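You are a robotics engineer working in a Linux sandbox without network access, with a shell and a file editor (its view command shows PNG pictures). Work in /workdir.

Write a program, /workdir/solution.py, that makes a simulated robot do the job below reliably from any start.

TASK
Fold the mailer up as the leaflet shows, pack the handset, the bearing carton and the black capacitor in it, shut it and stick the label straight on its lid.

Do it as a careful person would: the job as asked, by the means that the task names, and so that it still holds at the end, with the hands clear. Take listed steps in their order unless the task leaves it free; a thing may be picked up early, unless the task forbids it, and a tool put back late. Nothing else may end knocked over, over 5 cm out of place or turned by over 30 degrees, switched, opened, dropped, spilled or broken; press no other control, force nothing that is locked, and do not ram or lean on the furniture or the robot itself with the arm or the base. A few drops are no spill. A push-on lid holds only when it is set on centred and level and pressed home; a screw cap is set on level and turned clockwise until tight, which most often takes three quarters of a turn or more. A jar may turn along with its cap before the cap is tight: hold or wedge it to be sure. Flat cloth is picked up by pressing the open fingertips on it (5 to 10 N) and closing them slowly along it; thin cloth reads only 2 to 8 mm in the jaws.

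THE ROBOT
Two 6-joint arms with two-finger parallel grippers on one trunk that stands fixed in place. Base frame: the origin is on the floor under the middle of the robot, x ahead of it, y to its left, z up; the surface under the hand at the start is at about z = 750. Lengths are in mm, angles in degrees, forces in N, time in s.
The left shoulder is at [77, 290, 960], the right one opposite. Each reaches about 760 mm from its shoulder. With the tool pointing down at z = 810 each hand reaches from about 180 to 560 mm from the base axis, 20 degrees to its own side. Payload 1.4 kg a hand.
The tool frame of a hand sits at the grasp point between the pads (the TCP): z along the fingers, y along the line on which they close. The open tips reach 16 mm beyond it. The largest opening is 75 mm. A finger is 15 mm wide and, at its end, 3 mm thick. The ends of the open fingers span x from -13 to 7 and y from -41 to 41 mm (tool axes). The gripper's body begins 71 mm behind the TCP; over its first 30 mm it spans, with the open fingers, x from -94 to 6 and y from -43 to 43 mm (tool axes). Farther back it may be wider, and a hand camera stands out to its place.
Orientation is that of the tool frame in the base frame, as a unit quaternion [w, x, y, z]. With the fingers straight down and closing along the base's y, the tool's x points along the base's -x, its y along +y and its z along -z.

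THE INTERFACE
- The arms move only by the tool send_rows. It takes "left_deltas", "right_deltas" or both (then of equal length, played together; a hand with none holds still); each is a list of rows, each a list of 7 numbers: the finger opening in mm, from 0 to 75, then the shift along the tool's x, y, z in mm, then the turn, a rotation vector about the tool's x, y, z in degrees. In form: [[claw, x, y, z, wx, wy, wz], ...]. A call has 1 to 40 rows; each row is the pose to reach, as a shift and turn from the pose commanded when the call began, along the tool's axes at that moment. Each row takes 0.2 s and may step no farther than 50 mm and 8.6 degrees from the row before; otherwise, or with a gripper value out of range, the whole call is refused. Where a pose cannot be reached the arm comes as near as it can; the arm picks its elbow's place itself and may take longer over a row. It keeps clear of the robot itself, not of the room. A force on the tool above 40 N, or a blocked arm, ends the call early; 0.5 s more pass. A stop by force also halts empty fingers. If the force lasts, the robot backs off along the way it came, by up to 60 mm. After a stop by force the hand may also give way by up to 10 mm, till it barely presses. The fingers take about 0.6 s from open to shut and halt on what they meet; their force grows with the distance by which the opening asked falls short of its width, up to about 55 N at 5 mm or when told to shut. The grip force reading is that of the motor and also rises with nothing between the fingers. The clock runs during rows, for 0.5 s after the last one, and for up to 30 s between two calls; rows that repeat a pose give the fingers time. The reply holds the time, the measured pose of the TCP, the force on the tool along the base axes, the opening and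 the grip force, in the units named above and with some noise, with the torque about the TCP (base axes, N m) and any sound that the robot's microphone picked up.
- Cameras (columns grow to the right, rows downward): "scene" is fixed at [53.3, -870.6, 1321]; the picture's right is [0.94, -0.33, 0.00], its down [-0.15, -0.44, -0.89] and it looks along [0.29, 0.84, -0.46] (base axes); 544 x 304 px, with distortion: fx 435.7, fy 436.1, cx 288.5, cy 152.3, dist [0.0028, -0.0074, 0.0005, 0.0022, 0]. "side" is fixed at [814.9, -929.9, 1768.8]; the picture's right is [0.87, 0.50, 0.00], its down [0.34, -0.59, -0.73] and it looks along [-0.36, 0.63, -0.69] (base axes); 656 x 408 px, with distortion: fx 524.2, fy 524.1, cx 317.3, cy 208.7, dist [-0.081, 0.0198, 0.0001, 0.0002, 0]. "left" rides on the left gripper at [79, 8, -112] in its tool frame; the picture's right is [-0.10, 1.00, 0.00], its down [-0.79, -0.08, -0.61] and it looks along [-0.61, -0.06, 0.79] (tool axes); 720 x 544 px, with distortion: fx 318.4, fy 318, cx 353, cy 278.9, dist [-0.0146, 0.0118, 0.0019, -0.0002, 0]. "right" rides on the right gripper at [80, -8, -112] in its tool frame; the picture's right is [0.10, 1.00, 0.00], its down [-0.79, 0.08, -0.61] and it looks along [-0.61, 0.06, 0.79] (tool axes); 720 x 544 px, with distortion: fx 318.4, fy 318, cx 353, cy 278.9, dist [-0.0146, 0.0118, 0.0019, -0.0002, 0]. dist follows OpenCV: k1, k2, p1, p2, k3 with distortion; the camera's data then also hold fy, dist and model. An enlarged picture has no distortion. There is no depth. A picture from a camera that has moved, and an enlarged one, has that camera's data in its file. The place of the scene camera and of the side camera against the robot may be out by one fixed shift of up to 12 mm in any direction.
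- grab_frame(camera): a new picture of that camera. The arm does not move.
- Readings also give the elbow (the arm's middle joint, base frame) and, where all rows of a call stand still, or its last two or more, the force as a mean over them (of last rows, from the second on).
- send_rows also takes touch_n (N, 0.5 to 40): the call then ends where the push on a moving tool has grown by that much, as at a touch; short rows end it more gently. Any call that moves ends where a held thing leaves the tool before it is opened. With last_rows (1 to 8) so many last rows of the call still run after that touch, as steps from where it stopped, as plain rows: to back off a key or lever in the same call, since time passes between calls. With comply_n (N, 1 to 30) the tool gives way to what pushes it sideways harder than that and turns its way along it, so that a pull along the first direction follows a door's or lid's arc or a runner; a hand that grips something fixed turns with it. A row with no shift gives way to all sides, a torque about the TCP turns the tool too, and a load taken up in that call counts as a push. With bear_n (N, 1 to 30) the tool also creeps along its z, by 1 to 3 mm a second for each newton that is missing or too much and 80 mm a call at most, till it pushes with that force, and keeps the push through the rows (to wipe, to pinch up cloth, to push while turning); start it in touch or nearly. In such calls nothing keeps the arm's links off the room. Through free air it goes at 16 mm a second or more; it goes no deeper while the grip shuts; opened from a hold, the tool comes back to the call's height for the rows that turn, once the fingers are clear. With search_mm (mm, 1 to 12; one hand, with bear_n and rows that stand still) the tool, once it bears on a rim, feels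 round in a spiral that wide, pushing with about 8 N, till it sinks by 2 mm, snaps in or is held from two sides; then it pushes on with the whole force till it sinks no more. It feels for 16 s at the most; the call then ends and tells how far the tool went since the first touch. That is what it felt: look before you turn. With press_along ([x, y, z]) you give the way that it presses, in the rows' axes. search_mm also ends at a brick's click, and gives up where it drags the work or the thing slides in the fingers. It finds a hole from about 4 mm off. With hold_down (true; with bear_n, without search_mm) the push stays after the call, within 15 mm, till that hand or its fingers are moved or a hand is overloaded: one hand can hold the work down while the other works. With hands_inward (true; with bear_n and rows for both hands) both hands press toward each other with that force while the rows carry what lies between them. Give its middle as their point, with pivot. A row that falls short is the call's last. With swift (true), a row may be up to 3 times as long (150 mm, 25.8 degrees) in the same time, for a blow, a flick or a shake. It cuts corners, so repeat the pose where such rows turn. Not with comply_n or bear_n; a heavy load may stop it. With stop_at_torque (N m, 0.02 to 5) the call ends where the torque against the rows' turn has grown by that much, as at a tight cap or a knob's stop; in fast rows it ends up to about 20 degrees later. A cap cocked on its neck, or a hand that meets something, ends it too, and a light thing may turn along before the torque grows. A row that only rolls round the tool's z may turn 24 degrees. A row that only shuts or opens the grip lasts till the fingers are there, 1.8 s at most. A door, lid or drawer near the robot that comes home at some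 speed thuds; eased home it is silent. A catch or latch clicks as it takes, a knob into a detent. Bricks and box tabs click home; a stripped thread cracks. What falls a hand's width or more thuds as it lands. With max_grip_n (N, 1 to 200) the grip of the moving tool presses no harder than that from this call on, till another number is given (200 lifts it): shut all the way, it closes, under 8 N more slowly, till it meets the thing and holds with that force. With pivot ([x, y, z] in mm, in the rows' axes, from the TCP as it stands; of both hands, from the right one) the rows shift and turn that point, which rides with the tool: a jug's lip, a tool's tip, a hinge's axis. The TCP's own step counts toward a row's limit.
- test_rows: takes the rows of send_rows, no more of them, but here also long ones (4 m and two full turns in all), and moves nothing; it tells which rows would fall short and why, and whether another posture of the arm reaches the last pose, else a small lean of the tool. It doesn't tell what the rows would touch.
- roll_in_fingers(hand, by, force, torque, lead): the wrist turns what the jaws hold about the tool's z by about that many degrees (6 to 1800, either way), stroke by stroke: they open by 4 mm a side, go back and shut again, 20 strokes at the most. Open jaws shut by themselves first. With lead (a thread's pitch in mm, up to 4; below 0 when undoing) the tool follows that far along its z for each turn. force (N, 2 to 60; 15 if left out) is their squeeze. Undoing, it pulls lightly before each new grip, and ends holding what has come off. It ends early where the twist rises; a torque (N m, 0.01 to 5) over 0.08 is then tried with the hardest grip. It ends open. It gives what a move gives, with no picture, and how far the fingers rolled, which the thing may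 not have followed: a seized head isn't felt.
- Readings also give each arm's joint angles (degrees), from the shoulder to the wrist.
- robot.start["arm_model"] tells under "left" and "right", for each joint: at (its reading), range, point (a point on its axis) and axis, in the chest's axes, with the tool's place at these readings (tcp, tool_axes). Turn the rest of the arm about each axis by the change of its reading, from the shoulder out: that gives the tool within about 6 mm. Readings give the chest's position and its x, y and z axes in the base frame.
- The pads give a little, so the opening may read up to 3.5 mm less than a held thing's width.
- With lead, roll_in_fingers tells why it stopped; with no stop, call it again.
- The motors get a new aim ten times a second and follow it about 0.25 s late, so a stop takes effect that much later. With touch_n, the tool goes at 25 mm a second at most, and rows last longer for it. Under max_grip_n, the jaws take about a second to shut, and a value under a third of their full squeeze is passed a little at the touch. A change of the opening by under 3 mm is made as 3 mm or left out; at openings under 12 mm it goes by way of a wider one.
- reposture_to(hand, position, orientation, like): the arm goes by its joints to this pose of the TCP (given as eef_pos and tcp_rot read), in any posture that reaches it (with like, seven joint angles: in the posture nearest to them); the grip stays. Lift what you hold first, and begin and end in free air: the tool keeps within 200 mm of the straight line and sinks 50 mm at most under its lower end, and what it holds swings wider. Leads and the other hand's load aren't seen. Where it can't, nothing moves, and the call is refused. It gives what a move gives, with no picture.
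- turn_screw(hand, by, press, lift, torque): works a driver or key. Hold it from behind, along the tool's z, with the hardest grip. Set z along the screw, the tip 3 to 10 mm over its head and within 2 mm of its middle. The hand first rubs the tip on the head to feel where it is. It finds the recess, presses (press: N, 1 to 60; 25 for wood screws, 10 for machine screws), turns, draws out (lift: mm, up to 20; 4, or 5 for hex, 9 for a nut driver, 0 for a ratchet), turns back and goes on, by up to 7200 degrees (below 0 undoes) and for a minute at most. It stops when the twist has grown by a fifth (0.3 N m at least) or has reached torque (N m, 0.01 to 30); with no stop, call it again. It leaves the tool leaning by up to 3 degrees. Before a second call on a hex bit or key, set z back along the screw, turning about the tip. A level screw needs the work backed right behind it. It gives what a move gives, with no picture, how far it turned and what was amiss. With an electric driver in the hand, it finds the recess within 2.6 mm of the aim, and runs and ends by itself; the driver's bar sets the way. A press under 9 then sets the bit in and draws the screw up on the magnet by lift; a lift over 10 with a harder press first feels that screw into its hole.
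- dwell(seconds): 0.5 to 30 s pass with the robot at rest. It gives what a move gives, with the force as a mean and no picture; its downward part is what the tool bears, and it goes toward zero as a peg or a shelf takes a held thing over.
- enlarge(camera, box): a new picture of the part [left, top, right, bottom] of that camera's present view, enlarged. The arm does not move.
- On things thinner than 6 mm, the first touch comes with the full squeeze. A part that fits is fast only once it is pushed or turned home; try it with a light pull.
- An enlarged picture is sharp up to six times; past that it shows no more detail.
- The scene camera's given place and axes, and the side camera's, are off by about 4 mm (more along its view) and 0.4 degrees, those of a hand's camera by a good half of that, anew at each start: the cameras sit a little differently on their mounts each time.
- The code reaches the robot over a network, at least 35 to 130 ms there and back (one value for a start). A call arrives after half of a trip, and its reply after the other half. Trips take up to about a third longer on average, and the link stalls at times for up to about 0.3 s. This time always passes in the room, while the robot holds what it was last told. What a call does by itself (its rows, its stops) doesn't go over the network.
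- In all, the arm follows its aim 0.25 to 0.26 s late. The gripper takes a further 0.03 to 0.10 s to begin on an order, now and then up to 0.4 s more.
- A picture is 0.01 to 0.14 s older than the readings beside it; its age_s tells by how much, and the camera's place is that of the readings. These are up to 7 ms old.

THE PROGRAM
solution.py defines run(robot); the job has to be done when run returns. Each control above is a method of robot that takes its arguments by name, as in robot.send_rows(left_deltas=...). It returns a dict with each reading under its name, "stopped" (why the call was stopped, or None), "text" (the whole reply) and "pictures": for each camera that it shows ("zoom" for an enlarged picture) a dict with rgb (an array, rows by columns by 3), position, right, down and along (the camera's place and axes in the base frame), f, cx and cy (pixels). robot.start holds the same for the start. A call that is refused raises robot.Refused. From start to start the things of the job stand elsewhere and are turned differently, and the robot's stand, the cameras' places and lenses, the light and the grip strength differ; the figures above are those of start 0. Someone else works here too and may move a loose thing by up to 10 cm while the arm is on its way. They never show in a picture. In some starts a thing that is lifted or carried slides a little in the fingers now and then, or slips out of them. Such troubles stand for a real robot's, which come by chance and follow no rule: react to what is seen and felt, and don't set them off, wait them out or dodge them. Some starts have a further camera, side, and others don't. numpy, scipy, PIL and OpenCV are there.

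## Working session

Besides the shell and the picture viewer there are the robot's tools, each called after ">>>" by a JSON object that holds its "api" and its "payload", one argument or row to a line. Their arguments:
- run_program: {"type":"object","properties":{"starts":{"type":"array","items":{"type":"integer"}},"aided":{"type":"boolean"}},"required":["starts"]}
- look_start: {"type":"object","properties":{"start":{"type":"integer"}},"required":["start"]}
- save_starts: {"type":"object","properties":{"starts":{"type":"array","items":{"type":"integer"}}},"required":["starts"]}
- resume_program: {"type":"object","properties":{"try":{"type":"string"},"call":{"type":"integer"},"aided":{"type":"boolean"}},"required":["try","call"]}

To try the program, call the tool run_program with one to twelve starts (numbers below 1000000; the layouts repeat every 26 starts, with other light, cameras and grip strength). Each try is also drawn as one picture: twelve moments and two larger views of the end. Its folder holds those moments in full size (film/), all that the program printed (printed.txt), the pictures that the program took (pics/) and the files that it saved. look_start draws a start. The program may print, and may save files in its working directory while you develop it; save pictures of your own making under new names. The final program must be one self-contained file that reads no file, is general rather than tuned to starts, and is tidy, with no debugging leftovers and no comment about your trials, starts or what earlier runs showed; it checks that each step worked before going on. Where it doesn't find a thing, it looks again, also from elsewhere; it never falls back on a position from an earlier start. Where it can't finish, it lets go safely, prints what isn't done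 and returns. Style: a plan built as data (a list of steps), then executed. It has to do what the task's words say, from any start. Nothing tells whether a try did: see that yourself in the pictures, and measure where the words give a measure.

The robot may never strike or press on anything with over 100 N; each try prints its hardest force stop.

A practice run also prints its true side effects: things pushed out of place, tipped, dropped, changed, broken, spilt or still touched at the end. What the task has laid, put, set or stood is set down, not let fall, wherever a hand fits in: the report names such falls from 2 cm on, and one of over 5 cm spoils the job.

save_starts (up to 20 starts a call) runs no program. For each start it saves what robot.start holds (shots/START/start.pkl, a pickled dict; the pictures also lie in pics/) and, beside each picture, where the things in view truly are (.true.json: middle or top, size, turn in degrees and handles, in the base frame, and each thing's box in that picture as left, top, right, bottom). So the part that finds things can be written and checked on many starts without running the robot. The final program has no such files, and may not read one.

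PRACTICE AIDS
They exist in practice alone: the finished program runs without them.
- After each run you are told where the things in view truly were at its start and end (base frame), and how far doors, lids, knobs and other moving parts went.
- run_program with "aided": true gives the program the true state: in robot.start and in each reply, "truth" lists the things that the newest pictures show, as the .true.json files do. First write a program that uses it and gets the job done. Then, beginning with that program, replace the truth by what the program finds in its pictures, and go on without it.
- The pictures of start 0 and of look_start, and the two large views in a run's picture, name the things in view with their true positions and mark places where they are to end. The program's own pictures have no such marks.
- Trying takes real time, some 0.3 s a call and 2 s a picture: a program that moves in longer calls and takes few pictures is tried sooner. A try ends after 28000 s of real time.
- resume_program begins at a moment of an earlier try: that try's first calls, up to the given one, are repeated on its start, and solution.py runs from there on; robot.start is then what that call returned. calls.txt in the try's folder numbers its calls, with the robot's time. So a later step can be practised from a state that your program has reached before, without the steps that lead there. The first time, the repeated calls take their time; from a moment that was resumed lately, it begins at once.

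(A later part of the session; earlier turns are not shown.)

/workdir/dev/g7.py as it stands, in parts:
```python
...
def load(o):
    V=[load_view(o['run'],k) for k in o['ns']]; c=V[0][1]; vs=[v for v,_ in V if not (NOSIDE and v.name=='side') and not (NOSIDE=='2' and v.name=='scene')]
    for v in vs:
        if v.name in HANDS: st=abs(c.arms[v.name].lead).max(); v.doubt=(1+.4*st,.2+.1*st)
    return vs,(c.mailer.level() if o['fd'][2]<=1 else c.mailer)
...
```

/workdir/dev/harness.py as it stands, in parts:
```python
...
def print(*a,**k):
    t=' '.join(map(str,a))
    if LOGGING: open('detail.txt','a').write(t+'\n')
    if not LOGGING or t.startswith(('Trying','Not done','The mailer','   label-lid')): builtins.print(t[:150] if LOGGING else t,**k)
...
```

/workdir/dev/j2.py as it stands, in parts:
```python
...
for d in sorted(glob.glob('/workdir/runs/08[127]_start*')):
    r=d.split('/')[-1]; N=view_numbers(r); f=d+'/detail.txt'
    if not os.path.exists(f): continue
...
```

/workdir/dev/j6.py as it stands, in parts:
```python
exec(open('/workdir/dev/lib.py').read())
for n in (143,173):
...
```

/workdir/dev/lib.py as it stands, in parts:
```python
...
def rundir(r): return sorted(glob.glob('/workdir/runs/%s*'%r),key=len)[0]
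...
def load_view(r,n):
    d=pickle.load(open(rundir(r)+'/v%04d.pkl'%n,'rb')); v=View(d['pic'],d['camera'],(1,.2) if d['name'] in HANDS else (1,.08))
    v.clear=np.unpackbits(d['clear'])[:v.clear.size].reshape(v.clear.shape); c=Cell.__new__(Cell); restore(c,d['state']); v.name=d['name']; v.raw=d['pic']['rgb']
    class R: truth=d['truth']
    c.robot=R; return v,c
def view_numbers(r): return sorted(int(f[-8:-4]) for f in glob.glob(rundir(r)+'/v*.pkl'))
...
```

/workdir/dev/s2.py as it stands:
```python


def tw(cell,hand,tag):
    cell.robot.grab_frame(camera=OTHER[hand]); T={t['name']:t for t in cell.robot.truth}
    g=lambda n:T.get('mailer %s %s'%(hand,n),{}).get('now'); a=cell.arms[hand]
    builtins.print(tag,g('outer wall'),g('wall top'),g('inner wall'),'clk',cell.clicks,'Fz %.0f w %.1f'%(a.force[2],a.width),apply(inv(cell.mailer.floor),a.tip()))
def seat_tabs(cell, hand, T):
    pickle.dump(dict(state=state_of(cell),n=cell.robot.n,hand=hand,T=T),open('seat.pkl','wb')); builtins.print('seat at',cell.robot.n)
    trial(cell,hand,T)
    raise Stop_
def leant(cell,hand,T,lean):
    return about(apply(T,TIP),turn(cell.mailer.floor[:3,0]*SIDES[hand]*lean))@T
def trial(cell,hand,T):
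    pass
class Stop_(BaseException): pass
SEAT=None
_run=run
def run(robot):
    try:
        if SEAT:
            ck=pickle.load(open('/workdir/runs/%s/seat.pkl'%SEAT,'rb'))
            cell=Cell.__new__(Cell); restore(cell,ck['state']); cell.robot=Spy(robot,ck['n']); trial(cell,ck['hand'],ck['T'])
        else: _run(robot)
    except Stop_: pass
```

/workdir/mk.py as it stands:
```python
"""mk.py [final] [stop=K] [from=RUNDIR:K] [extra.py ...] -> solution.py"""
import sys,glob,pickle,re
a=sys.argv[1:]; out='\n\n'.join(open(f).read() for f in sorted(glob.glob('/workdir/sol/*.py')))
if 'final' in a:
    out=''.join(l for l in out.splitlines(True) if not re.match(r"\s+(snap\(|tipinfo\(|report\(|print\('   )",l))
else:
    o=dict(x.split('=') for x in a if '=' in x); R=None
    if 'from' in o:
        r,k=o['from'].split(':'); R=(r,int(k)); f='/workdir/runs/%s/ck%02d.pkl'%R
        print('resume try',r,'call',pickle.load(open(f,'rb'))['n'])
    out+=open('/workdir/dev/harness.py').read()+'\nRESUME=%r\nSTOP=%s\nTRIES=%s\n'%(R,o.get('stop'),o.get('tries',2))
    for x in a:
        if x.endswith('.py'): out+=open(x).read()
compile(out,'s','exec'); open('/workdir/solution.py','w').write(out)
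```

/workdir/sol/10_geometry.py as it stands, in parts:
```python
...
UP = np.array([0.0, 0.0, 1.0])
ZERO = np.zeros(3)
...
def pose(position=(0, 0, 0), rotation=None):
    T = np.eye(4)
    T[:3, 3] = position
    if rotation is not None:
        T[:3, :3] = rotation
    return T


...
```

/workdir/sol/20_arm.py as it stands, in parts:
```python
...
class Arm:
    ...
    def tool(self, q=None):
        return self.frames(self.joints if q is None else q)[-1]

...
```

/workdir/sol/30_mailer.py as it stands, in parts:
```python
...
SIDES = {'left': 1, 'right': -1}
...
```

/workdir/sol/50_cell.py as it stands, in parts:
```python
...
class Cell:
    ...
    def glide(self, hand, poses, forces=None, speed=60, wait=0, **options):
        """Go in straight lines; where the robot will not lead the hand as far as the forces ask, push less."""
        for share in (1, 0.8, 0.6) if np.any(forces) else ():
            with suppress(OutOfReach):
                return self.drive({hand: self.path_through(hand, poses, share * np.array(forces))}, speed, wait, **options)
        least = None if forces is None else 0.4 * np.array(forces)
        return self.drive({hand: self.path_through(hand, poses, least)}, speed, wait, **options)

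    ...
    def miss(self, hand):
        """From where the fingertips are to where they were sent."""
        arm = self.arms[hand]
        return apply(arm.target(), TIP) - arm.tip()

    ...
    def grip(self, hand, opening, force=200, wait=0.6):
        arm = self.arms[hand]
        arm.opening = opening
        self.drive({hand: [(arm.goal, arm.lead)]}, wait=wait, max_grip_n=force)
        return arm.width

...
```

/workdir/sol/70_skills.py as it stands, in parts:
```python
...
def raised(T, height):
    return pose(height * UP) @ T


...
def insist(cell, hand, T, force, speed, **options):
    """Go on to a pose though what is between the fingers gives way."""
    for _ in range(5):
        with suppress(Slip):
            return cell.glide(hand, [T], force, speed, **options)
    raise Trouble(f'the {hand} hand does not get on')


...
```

>>> {"api": "resume_program", "payload": {
  "try": "089_start300",
  "call": 441,
  "aided": true
}}

```text
start 300: the program ran to its end; ended at 524 s after 79 calls; force stops 0; side effects: post box is still touched; post box front is still touched; post box left inner is still touched; picture: runs/090_start300/film.png
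truly, at the start (base frame, mm): mailer middle [437.0, 10.0, 763.0], turned -90.0 degrees; handset middle [478.0, 259.0, 770.0], turned -87.0 degrees; mailer inside top [441.0, 10.0, 764.0], turned -90.0 degrees; bearing carton middle [455.0, 382.0, 770.0], turned 51.0 degrees; black capacitor middle [354.0, 382.0, 771.0], turned 125.0 degrees; label middle [477.0, -310.0, 837.0], turned -90.0 degrees; mailer right front ear middle [352.0, -98.0, 763.0], turned to -0.0 degrees (shut 90.0, open 0.0); mailer front wall middle [350.0, 10.0, 763.0], turned to 0.0 degrees (shut 90.0, open 0.0); mailer left front ear middle [352.0, 118.0, 763.0], turned to -0.0 degrees (shut 90.0, open 0.0); mailer left inner wall middle [437.0, 193.0, 763.0], turned to -0.0 degrees (shut 90.0, open 0.0); mailer left wall top middle [437.0, 160.0, 763.0], turned to -0.0 degrees (shut 90.0, open 0.0); mailer left outer wall middle [437.0, 127.0, 763.0], turned to 0.0 degrees (shut 90.0, open 0.0); mailer right outer wall middle [437.0, -107.0, 763.0], turned to 0.0 degrees (shut 90.0, open 0.0); mailer right wall top middle [437.0, -140.0, 763.0], turned to -0.0 degrees (shut 90.0, open 0.0); mailer right inner wall middle [437.0, -173.0, 763.0], turned to -0.0 degrees (shut 90.0, open 0.0); mailer left back ear middle [522.0, 118.0, 763.0], turned to 0.0 degrees (shut 90.0, open 0.0)
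truly, at the end (base frame, mm): mailer middle [404.0, -7.0, 763.0], turned -91.0 degrees; handset middle [385.0, 298.0, 770.0], turned -60.0 degrees; mailer inside top [408.0, -7.0, 764.0], turned -91.0 degrees; bearing carton middle [455.0, 382.0, 770.0], turned 51.0 degrees; black capacitor middle [354.0, 382.0, 771.0], turned 125.0 degrees; label middle [477.0, -310.0, 837.0], turned -90.0 degrees; mailer left inner wall middle [405.0, 70.0, 797.0], turned to 105.5 degrees (shut 90.0, open 0.0); mailer left outer wall middle [405.0, 79.0, 794.0], turned to 89.5 degrees (shut 90.0, open 0.0); mailer left wall top middle [405.0, 77.0, 826.0], turned to 65.1 degrees (shut 90.0, open 0.0); mailer left front ear middle [375.0, 77.0, 792.0], turned to 89.5 degrees (shut 90.0, open 0.0); mailer left back ear middle [439.0, 76.0, 794.0], turned to 89.4 degrees (shut 90.0, open 0.0); mailer front wall middle [349.0, -6.0, 794.0], turned to 91.1 degrees (shut 90.0, open 0.0); mailer right front ear middle [347.0, -115.0, 792.0], turned to -0.6 degrees (shut 90.0, open 0.0); mailer right outer wall middle [402.0, -124.0, 763.0], turned to 0.5 degrees (shut 90.0, open 0.0); mailer left lid wing middle [463.0, 93.0, 881.0], turned to 2.0 degrees (shut 90.0, open 0.0); mailer back wall middle [463.0, -8.0, 794.0], turned to 84.9 degrees (shut 90.0, open 0.0)
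truly, parts that move: mailer right front ear turns from 90 (shut) to 0 (open) degrees: -0 at the start, -0.8 to -0 on the way, -0.6 at the end; mailer front wall turns from 90 (shut) to 0 (open) degrees: 0 at the start, 0 to 91.8 on the way, 91.1 at the end; mailer left front ear turns from 90 (shut) to 0 (open) degrees: -0 at the start, -0 to 90 on the way, 89.5 at the end; mailer left inner wall turns from 90 (shut) to 0 (open) degrees: -0 at the start, -0 to 118.9 on the way, 105.5 at the end; mailer left wall top turns from 90 (shut) to 0 (open) degrees: -0 at the start, -0 to 73.5 on the way, 65.1 at the end; mailer left outer wall turns from 90 (shut) to 0 (open) degrees: 0 at the start, 0 to 90.4 on the way, 89.5 at the end; mailer right outer wall turns from 90 (shut) to 0 (open) degrees: 0 at the start, 0 to 1.9 on the way, 0.5 at the end; mailer right wall top turns from 90 (shut) to 0 (open) degrees: -0 at the start, -0 to 2.6 on the way, 1.2 at the end
before 89.9 70.8 90.9 clk 0 Fz 1 w 22.1 [-3.1 76.2 24. ]
[ 0.6  0.1 -0.8] [ 0.6 -0.  -0.8]
lean+5 shut 90.3 68.3 111.8 clk 0 Fz 2 w 7.4 [-0.6 83.9 29.5]
lean+5 slid 90.4 66.2 113.9 clk 0 Fz 25 w 6.5 [ 0.3 84.  19.1]
lean+5 open 89.7 63.1 110.3 clk 0 Fz 0 w 18.2 [ 2.6 83.8 21.4]
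lean+10 shut 90.4 61.0 118.8 clk 0 Fz 3 w 10.1 [ 0.1 84.2 30.4]
lean+10 slid 90.4 61.7 118.2 clk 0 Fz 27 w 10.1 [-1.2 86.7 24.2]
lean+10 open 89.9 60.4 114.7 clk 0 Fz -0 w 18.0 [ 1.8 85.1 29.1]
lean-5 shut 90.1 62.8 117.2 clk 0 Fz 0 w 6.7 [-1.7 84.9 29.6]
lean-5 slid 89.8 71.6 108.6 clk 0 Fz 31 w 6.7 [-1.7 86.8 21.1]
lean-5 open 89.5 65.9 105.1 clk 0 Fz 1 w 18.5 [ 0.9 84.4 26.3]
in5 shut 90.1 64.6 115.4 clk 0 Fz 0 w 6.0 [ 0.3 83.5 30.7]
in5 slid 90.1 70.3 109.9 clk 0 Fz 14 w 6.2 [ 0.9 82.8  9.8]
in5 open 89.7 65.7 108.5 clk 0 Fz 1 w 18.2 [ 3.  82.9 10.3]
out5 shut 90.1 64.1 115.9 clk 0 Fz 1 w 6.0 [-0.7 84.2 30. ]
out5 slid 89.8 71.5 108.7 clk 0 Fz 16 w 6.2 [ 2.7 87.9  6.5]
out5 open 89.7 68.6 108.1 clk 0 Fz 2 w 18.0 [ 5.7 87.2  7.5]
high shut 90.2 60.5 118.9 clk 0 Fz 1 w 5.8 [-1.1 84.2 57.9]
high slid 89.9 72.3 108.0 clk 0 Fz 16 w 6.2 [ 1.9 85.9 32.9]
high open 89.5 65.1 105.5 clk 0 Fz 1 w 18.2 [ 3.6 85.  33.1]
```

```bash
cd /workdir && cat > dev/j7.py <<'EOF'
exec(open('/workdir/dev/lib.py').read())
for r in sys.argv[1:]:
    d=rundir(r); print(r); tags={int(m[1]):m[2] for l in open(d+'/detail.txt') for m in [re.match(r'\s+\[(\d+) t\d+ (\w+)',l)] if m}
    last={}
    for k in view_numbers(r):
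        T={t['name']:t for t in pickle.load(open(d+'/v%04d.pkl'%k,'rb'))['truth'] or []}
        for s in SIDES:
            try: o,t,i=[T['mailer %s %s'%(s,n)]['now'] for n in ('outer wall','wall top','inner wall')]
            except KeyError: continue
            if t>30 and (s not in last or abs(np.subtract(last[s],(o,t,i))).max()>.35):
                last[s]=(o,t,i); a=np.radians([o,o+t,o+t+i]); L=np.array([61.8,4.8,60])
                print('  ',k,s[0],tags.get(k,''),o,t,i,'sum %.1f'%(t+i),'y %.2f z %.2f'%(86+L@np.cos(a),L@np.sin(a)),'front',T.get('mailer front wall',{}).get('now'),'back',T.get('mailer back wall',{}).get('now'))
EOF
python3 dev/j7.py 087_start300 087_start303 082_start10 081_start0 087_start317 | cut -c1-120
```

```text
087_start300
   446 l squeezed 89.9 69.0 111.1 sum 180.1 y 81.63 z 3.53 front 91.3 back 85.5
   449 l slid 89.9 70.8 109.3 sum 180.1 y 81.58 z 3.39 front 91.3 back 85.5
   458 l squeezed 90.0 64.4 115.6 sum 180.0 y 81.67 z 3.87 front 91.3 back 85.4
   461 l slid 90.0 70.8 109.4 sum 180.2 y 81.68 z 3.38 front 91.3 back 85.4
   470 l squeezed 90.1 64.2 115.8 sum 180.0 y 81.67 z 3.88 front 91.3 back 85.4
   473 l slid 90.0 66.5 113.6 sum 180.1 y 81.70 z 3.71 front 91.3 back 85.4
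   482 l squeezed 90.1 63.5 116.4 sum 179.9 y 81.59 z 3.93 front 91.3 back 85.4
   485 l slid 89.8 73.3 106.9 sum 180.2 y 81.62 z 3.19 front 91.3 back 85.4
   492 l  89.5 63.0 107.1 sum 170.1 y 71.45 z 5.00 front 91.3 back 85.4
   513 l  51.2 42.2 69.7 sum 111.9 y 67.03 z 70.40 front None back None
   569 l squeezed 90.0 66.0 114.0 sum 180.0 y 81.61 z 3.75 front 89.2 back 88.8
   572 l slid 89.9 68.4 111.7 sum 180.1 y 81.65 z 3.57 front 89.0 back 88.8
   581 l squeezed 90.0 65.4 114.6 sum 180.0 y 81.64 z 3.80 front 89.0 back 88.7
   584 l slid 89.9 70.9 109.3 sum 180.2 y 81.68 z 3.38 front 88.9 back 88.7
   593 l squeezed 90.0 65.6 114.5 sum 180.1 y 81.73 z 3.78 front 88.9 back 88.7
   596 l slid 89.9 67.6 112.5 sum 180.1 y 81.67 z 3.64 front 88.9 back 88.7
   605 l squeezed 90.0 65.2 114.8 sum 180.0 y 81.64 z 3.81 front 88.9 back 88.6
   608 l slid 89.7 78.2 102.1 sum 180.3 y 81.63 z 2.81 front 88.8 back 88.6
   615 l  89.7 76.0 103.2 sum 179.2 y 80.52 z 3.00 front 88.9 back 88.6
   634 l  89.7 75.0 104.1 sum 179.1 y 80.44 z 3.08 front None back None
   668 l  89.7 74.6 104.5 sum 179.1 y 80.45 z 3.11 front 89.6 back 88.5
   698 l  89.7 73.8 105.3 sum 179.1 y 80.46 z 3.18 front 89.7 back 82.8
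   890 l squeezed 86.0 47.5 81.9 sum 129.4 y 38.10 z 30.37 front 88.7 back None
   890 r squeezed 89.8 73.4 106.9 sum 180.3 y 81.73 z 3.19 front 88.7 back None
   893 r slid 89.7 80.3 100.0 sum 180.3 y 81.60 z 2.63 front 88.8 back None
   902 r squeezed 89.7 79.6 100.7 sum 180.3 y 81.61 z 2.69 front 88.8 back None
   905 r slid 89.6 85.0 95.4 sum 180.4 y 81.65 z 2.25 front 88.7 back None
   914 r squeezed 89.6 83.2 97.2 sum 180.4 y 81.67 z 2.40 front 88.7 back None
   917 r slid 89.6 85.8 94.6 sum 180.4 y 81.65 z 2.18 front 88.7 back None
   926 r squeezed 89.6 84.1 96.3 sum 180.4 y 81.66 z 2.33 front 88.7 back None
   929 l slid 85.3 47.7 81.6 sum 129.3 y 38.40 z 31.03 front 88.6 back None
   929 r slid 89.8 87.8 92.6 sum 180.4 y 81.63 z 2.00 front 88.6 back None
   938 l  84.9 48.0 81.5 sum 129.5 y 38.72 z 31.17 front 88.6 back 87.0
   971 l  50.2 44.4 69.0 sum 113.4 y 67.61 z 69.20 front None back 87.5
   992 r  89.5 86.7 92.7 sum 179.4 y 80.60 z 2.13 front 86.6 back 87.5
   1329 l  51.5 41.0 75.0 sum 116.0 y 65.68 z 66.15 front None back None
   1387 l  50.7 41.4 75.2 sum 116.6 y 66.43 z 65.81 front None back None
   1443 l  49.7 43.0 74.1 sum 117.1 y 67.33 z 65.63 front None back None
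087_start303
   490 l squeezed 89.7 77.6 102.8 sum 180.4 y 81.75 z 2.85 front 89.3 back None
   493 l slid 89.6 88.3 92.2 sum 180.5 y 81.74 z 1.97 front 89.3 back 87.1
   646 r squeezed 89.8 72.9 107.3 sum 180.2 y 81.63 z 3.23 front 89.4 back None
   649 r slid 89.6 88.3 92.1 sum 180.4 y 81.63 z 1.97 front 89.6 back None
   881 l  89.6 88.0 91.8 sum 179.8 y 81.01 z 2.00 front None back 88.9
082_start10
   482 l squeezed 89.9 71.0 109.2 sum 180.2 y 81.68 z 3.37 front 91.2 back 84.8
   485 l slid 89.7 79.7 100.6 sum 180.3 y 81.61 z 2.68 front 91.1 back 84.8
   497 l slid 90.0 87.6 92.8 sum 180.4 y 81.62 z 2.00 front 91.1 back 84.8
   506 l squeezed 89.9 86.8 93.6 sum 180.4 y 81.63 z 2.08 front 91.0 back 84.8
   509 l slid 89.7 87.9 92.5 sum 180.4 y 81.63 z 2.00 front 91.0 back 87.0
   530 l  89.6 86.8 92.5 sum 179.3 y 80.49 z 2.11 front None back None
   666 r squeezed 89.7 75.8 104.5 sum 180.3 y 81.68 z 3.00 front 89.0 back None
   669 r slid 89.6 88.2 92.2 sum 180.4 y 81.63 z 1.98 front 89.0 back None
   1215 r released 89.6 87.9 91.8 sum 179.7 y 80.90 z 2.01 front 89.4 back 90.7
081_start0
   451 l squeezed 89.8 74.4 105.9 sum 180.3 y 81.70 z 3.11 front 88.6 back 84.4
   454 l slid 89.6 86.9 93.6 sum 180.5 y 81.75 z 2.09 front 88.6 back 84.4
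   463 l squeezed 89.6 86.1 94.4 sum 180.5 y 81.75 z 2.16 front 88.6 back None
   466 l slid 89.6 88.1 92.3 sum 180.4 y 81.64 z 1.99 front 88.6 back 86.8
   487 l  89.6 87.0 92.3 sum 179.3 y 80.49 z 2.09 front None back None
   609 r squeezed 89.7 77.0 103.3 sum 180.3 y 81.65 z 2.90 front 89.0 back None
   612 r slid 90.4 88.3 92.1 sum 180.4 y 81.61 z 1.91 front 89.1 back None
   670 r  89.6 88.3 92.1 sum 180.4 y 81.63 z 1.97 front 89.3 back 89.2
   1280 r released 89.6 88.0 91.7 sum 179.7 y 80.90 z 2.00 front 89.4 back 90.7
087_start317
   428 l squeezed 89.8 71.8 108.4 sum 180.2 y 81.66 z 3.31 front 88.5 back None
   431 l slid 89.6 88.8 91.6 sum 180.4 y 81.63 z 1.93 front 88.5 back 87.0
   582 r squeezed 89.8 72.3 108.0 sum 180.3 y 81.75 z 3.28 front 88.4 back None
   585 r slid 89.6 88.3 92.1 sum 180.4 y 81.63 z 1.97 front 88.9 back None
   1007 l  89.6 88.4 91.2 sum 179.6 y 80.80 z 1.97 front None back None
```

```bash
cd /workdir && cat > dev/s4.py <<'EOF'
SEAT='089_start300'
def trial(cell,hand,T):
    s=SIDES[hand]; out=s*cell.mailer.floor[:3,1]
    P=lambda z,w: pose(-out*(w-7)/2)@raised(T,z-22)
    tw(cell,hand,'before')
    insist(cell,hand,P(44,22),ZERO,30,wait=.4); tw(cell,hand,'up')
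    insist(cell,hand,P(44,14),ZERO,30,wait=.8,opening=14); tw(cell,hand,'14')
    for z in (39,34,28,22):
        insist(cell,hand,P(z,14),-10*UP,8,wait=.2); tw(cell,hand,'z%d'%z)
    cell.arms[hand].opening=0
    insist(cell,hand,P(8,7),-14*UP,7,wait=.6,max_grip_n=8); tw(cell,hand,'slid')
    cell.glide(hand,[cell.arms[hand].tool()],ZERO)
    cell.grip(hand,18); tw(cell,hand,' open')
EOF
python3 mk.py tries=1 dev/s2.py dev/s4.py
```

```text
(no output)
```

>>> {"api": "resume_program", "payload": {
  "try": "089_start300",
  "call": 441,
  "aided": true
}}

```text
start 300: the program ran to its end; ended at 454 s after 27 calls; force stops 0; side effects: post box is still touched; post box front is still touched; post box left inner is still touched; picture: runs/091_start300/film.png
truly, at the start (base frame, mm): mailer middle [437.0, 10.0, 763.0], turned -90.0 degrees; handset middle [478.0, 259.0, 770.0], turned -87.0 degrees; mailer inside top [441.0, 10.0, 764.0], turned -90.0 degrees; bearing carton middle [455.0, 382.0, 770.0], turned 51.0 degrees; black capacitor middle [354.0, 382.0, 771.0], turned 125.0 degrees; label middle [477.0, -310.0, 837.0], turned -90.0 degrees; mailer right front ear middle [352.0, -98.0, 763.0], turned to -0.0 degrees (shut 90.0, open 0.0); mailer front wall middle [350.0, 10.0, 763.0], turned to 0.0 degrees (shut 90.0, open 0.0); mailer left front ear middle [352.0, 118.0, 763.0], turned to -0.0 degrees (shut 90.0, open 0.0); mailer left inner wall middle [437.0, 193.0, 763.0], turned to -0.0 degrees (shut 90.0, open 0.0); mailer left wall top middle [437.0, 160.0, 763.0], turned to -0.0 degrees (shut 90.0, open 0.0); mailer left outer wall middle [437.0, 127.0, 763.0], turned to 0.0 degrees (shut 90.0, open 0.0);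 mailer right outer wall middle [437.0, -107.0, 763.0], turned to 0.0 degrees (shut 90.0, open 0.0); mailer right wall top middle [437.0, -140.0, 763.0], turned to -0.0 degrees (shut 90.0, open 0.0); mailer right inner wall middle [437.0, -173.0, 763.0], turned to -0.0 degrees (shut 90.0, open 0.0); mailer left back ear middle [522.0, 118.0, 763.0], turned to 0.0 degrees (shut 90.0, open 0.0)
truly, at the end (base frame, mm): mailer middle [401.0, -6.0, 763.0], turned -91.0 degrees; handset middle [385.0, 298.0, 770.0], turned -60.0 degrees; mailer inside top [405.0, -7.0, 764.0], turned -91.0 degrees; bearing carton middle [455.0, 382.0, 770.0], turned 51.0 degrees; black capacitor middle [354.0, 382.0, 771.0], turned 125.0 degrees; label middle [477.0, -310.0, 837.0], turned -90.0 degrees; mailer left front ear middle [372.0, 78.0, 792.0], turned to 89.5 degrees (shut 90.0, open 0.0); mailer left outer wall middle [402.0, 79.0, 794.0], turned to 89.7 degrees (shut 90.0, open 0.0); mailer left inner wall middle [402.0, 72.0, 797.0], turned to 109.8 degrees (shut 90.0, open 0.0); mailer left wall top middle [402.0, 77.0, 826.0], turned to 64.6 degrees (shut 90.0, open 0.0); mailer front wall middle [346.0, -6.0, 794.0], turned to 90.9 degrees (shut 90.0, open 0.0); mailer left back ear middle [436.0, 77.0, 794.0], turned to 89.5 degrees (shut 90.0, open 0.0); mailer right front ear middle [344.0, -114.0, 792.0], turned to -0.6 degrees (shut 90.0, open 0.0); mailer right outer wall middle [400.0, -123.0, 763.0], turned to 0.5 degrees (shut 90.0, open 0.0); mailer back wall middle [460.0, -7.0, 794.0], turned to 85.3 degrees (shut 90.0, open 0.0); mailer right wall top middle [399.0, -157.0, 764.0], turned to 1.2 degrees (shut 90.0, open 0.0)
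truly, parts that move: mailer right front ear turns from 90 (shut) to 0 (open) degrees: -0 at the start, -0.6 to -0 on the way, -0.6 at the end; mailer front wall turns from 90 (shut) to 0 (open) degrees: 0 at the start, 0 to 91.3 on the way, 90.9 at the end; mailer left front ear turns from 90 (shut) to 0 (open) degrees: -0 at the start, -0 to 89.6 on the way, 89.5 at the end; mailer left inner wall turns from 90 (shut) to 0 (open) degrees: -0 at the start, -0 to 112.5 on the way, 109.8 at the end; mailer left wall top turns from 90 (shut) to 0 (open) degrees: -0 at the start, -0 to 70.8 on the way, 64.6 at the end; mailer left outer wall turns from 90 (shut) to 0 (open) degrees: 0 at the start, 0 to 90.1 on the way, 89.7 at the end; mailer right outer wall turns from 90 (shut) to 0 (open) degrees: 0 at the start, 0 to 0.7 on the way, 0.5 at the end; mailer right wall top turns from 90 (shut) to 0 (open) degrees: -0 at the start, -0 to 1.2 on the way, 1.2 at the end
before 89.9 70.8 90.9 clk 0 Fz 1 w 22.1 [-3.1 76.2 24. ]
up 88.6 64.8 88.2 clk 0 Fz -3 w 22.1 [-4.4 78.6 41.9]
14 90.1 67.8 99.4 clk 0 Fz -2 w 12.5 [-4.5 82.7 44.1]
z39 89.8 67.7 108.8 clk 0 Fz 3 w 12.2 [-16.1  86.   20.2]
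z34 89.7 67.1 108.3 clk 0 Fz 4 w 15.1 [-15.   86.3  18.8]
z28 89.6 65.8 107.9 clk 0 Fz 4 w 15.1 [-11.3  84.4  14.1]
z22 89.6 65.1 107.7 clk 0 Fz 4 w 15.1 [-8.6 83.  10.7]
slid 90.0 67.5 112.5 clk 0 Fz 20 w 6.0 [-7.5 86.4  9.2]
 open 89.7 64.6 109.8 clk 0 Fz -1 w 18.2 [-6.5 85.7  9.9]
```

```bash
cd /workdir && cat > dev/s4.py <<'EOF'
SEAT='089_start300'
def trial(cell,hand,T):
    tw(cell,hand,'before')
    cell.arms[hand].opening=0
    U=raised(T,14)
    insist(cell,hand,U,ZERO,20,wait=0.8,max_grip_n=16); tw(cell,hand,'shut')
    U=U@pose((0,-cell.miss(hand)@U[:3,1],0))
    for dz,f in ((0,14),(0,22),(-6,26),(-12,26),(-18,26),(-24,26),(-28,26)):
        insist(cell,hand,raised(U,dz),-f*UP,15,wait=.2,max_grip_n=16); tw(cell,hand,'dz%d f%d'%(dz,f))
        if cell.clicks>=2: break
    cell.glide(hand,[cell.arms[hand].tool()],ZERO); tw(cell,hand,' eased')
    cell.grip(hand,18); tw(cell,hand,' open')
EOF
python3 mk.py tries=1 dev/s2.py dev/s4.py
```

```text
(no output)
```

>>> {"api": "resume_program", "payload": {
  "try": "089_start300",
  "call": 441,
  "aided": true
}}

```text
start 300: the program ran to its end; ended at 450 s after 31 calls; force stops 0; side effects: post box is still touched; post box front is still touched; post box left inner is still touched; picture: runs/092_start300/film.png
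truly, at the start (base frame, mm): mailer middle [437.0, 10.0, 763.0], turned -90.0 degrees; handset middle [478.0, 259.0, 770.0], turned -87.0 degrees; mailer inside top [441.0, 10.0, 764.0], turned -90.0 degrees; bearing carton middle [455.0, 382.0, 770.0], turned 51.0 degrees; black capacitor middle [354.0, 382.0, 771.0], turned 125.0 degrees; label middle [477.0, -310.0, 837.0], turned -90.0 degrees; mailer right front ear middle [352.0, -98.0, 763.0], turned to -0.0 degrees (shut 90.0, open 0.0); mailer front wall middle [350.0, 10.0, 763.0], turned to 0.0 degrees (shut 90.0, open 0.0); mailer left front ear middle [352.0, 118.0, 763.0], turned to -0.0 degrees (shut 90.0, open 0.0); mailer left inner wall middle [437.0, 193.0, 763.0], turned to -0.0 degrees (shut 90.0, open 0.0); mailer left wall top middle [437.0, 160.0, 763.0], turned to -0.0 degrees (shut 90.0, open 0.0); mailer left outer wall middle [437.0, 127.0, 763.0], turned to 0.0 degrees (shut 90.0, open 0.0); mailer right outer wall middle [437.0, -107.0, 763.0], turned to 0.0 degrees (shut 90.0, open 0.0); mailer right wall top middle [437.0, -140.0, 763.0], turned to -0.0 degrees (shut 90.0, open 0.0); mailer right inner wall middle [437.0, -173.0, 763.0], turned to -0.0 degrees (shut 90.0, open 0.0); mailer left back ear middle [522.0, 118.0, 763.0], turned to 0.0 degrees (shut 90.0, open 0.0)
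truly, at the end (base frame, mm): mailer middle [399.0, -3.0, 763.0], turned -90.0 degrees; handset middle [385.0, 298.0, 770.0], turned -60.0 degrees; mailer inside top [403.0, -3.0, 764.0], turned -90.0 degrees; bearing carton middle [455.0, 382.0, 770.0], turned 51.0 degrees; black capacitor middle [354.0, 382.0, 771.0], turned 125.0 degrees; label middle [477.0, -310.0, 837.0], turned -90.0 degrees; mailer left outer wall middle [398.0, 83.0, 794.0], turned to 89.8 degrees (shut 90.0, open 0.0); mailer left front ear middle [368.0, 80.0, 792.0], turned to 89.5 degrees (shut 90.0, open 0.0); mailer left inner wall middle [398.0, 78.0, 796.0], turned to 107.5 degrees (shut 90.0, open 0.0); mailer left wall top middle [398.0, 81.0, 826.0], turned to 72.4 degrees (shut 90.0, open 0.0); mailer left back ear middle [432.0, 81.0, 794.0], turned to 89.5 degrees (shut 90.0, open 0.0); mailer front wall middle [343.0, -3.0, 794.0], turned to 91.3 degrees (shut 90.0, open 0.0); mailer right front ear middle [343.0, -111.0, 792.0], turned to -0.6 degrees (shut 90.0, open 0.0); mailer right outer wall middle [399.0, -120.0, 763.0], turned to 0.6 degrees (shut 90.0, open 0.0); mailer back wall middle [457.0, -3.0, 794.0], turned to 85.4 degrees (shut 90.0, open 0.0); mailer right wall top middle [399.0, -153.0, 764.0], turned to 1.2 degrees (shut 90.0, open 0.0)
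truly, parts that move: mailer right front ear turns from 90 (shut) to 0 (open) degrees: -0 at the start, -0.6 to -0 on the way, -0.6 at the end; mailer front wall turns from 90 (shut) to 0 (open) degrees: 0 at the start, 0 to 91.3 on the way, 91.3 at the end; mailer left front ear turns from 90 (shut) to 0 (open) degrees: -0 at the start, -0 to 89.6 on the way, 89.5 at the end; mailer left inner wall turns from 90 (shut) to 0 (open) degrees: -0 at the start, -0 to 111.3 on the way, 107.5 at the end; mailer left wall top turns from 90 (shut) to 0 (open) degrees: -0 at the start, -0 to 73.2 on the way, 72.4 at the end; mailer left outer wall turns from 90 (shut) to 0 (open) degrees: 0 at the start, 0 to 89.9 on the way, 89.8 at the end; mailer right outer wall turns from 90 (shut) to 0 (open) degrees: 0 at the start, 0 to 0.9 on the way, 0.6 at the end; mailer right wall top turns from 90 (shut) to 0 (open) degrees: -0 at the start, -0 to 1.2 on the way, 1.2 at the end
before 89.9 70.8 90.9 clk 0 Fz 1 w 22.1 [-3.1 76.2 24. ]
shut 89.9 69.4 110.7 clk 0 Fz -4 w 6.0 [-7.3 89.1 30.2]
dz0 f14 89.9 68.8 111.3 clk 0 Fz 8 w 6.0 [-10.   90.2  25. ]
dz0 f22 89.9 69.0 111.1 clk 0 Fz 15 w 6.0 [-10.5  90.2  24.6]
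dz-6 f26 89.8 72.9 107.3 clk 0 Fz 20 w 6.5 [-9.6 91.5 12.2]
dz-12 f26 89.8 73.1 107.1 clk 0 Fz 19 w 6.2 [-9.  91.4  6.8]
dz-18 f26 89.8 73.2 107.1 clk 0 Fz 22 w 6.0 [-8.4 91.   5.6]
dz-24 f26 89.8 73.2 107.1 clk 0 Fz 27 w 6.0 [-9.2 91.9  2.7]
dz-28 f26 89.8 73.2 107.1 clk 0 Fz 28 w 6.0 [-9.2 92.   2.2]
 eased 89.8 73.0 107.3 clk 0 Fz 6 w 6.0 [-5.7 89.   6.8]
 open 89.8 72.4 107.5 clk 0 Fz 6 w 18.0 [-6.1 93.7  7.2]
```

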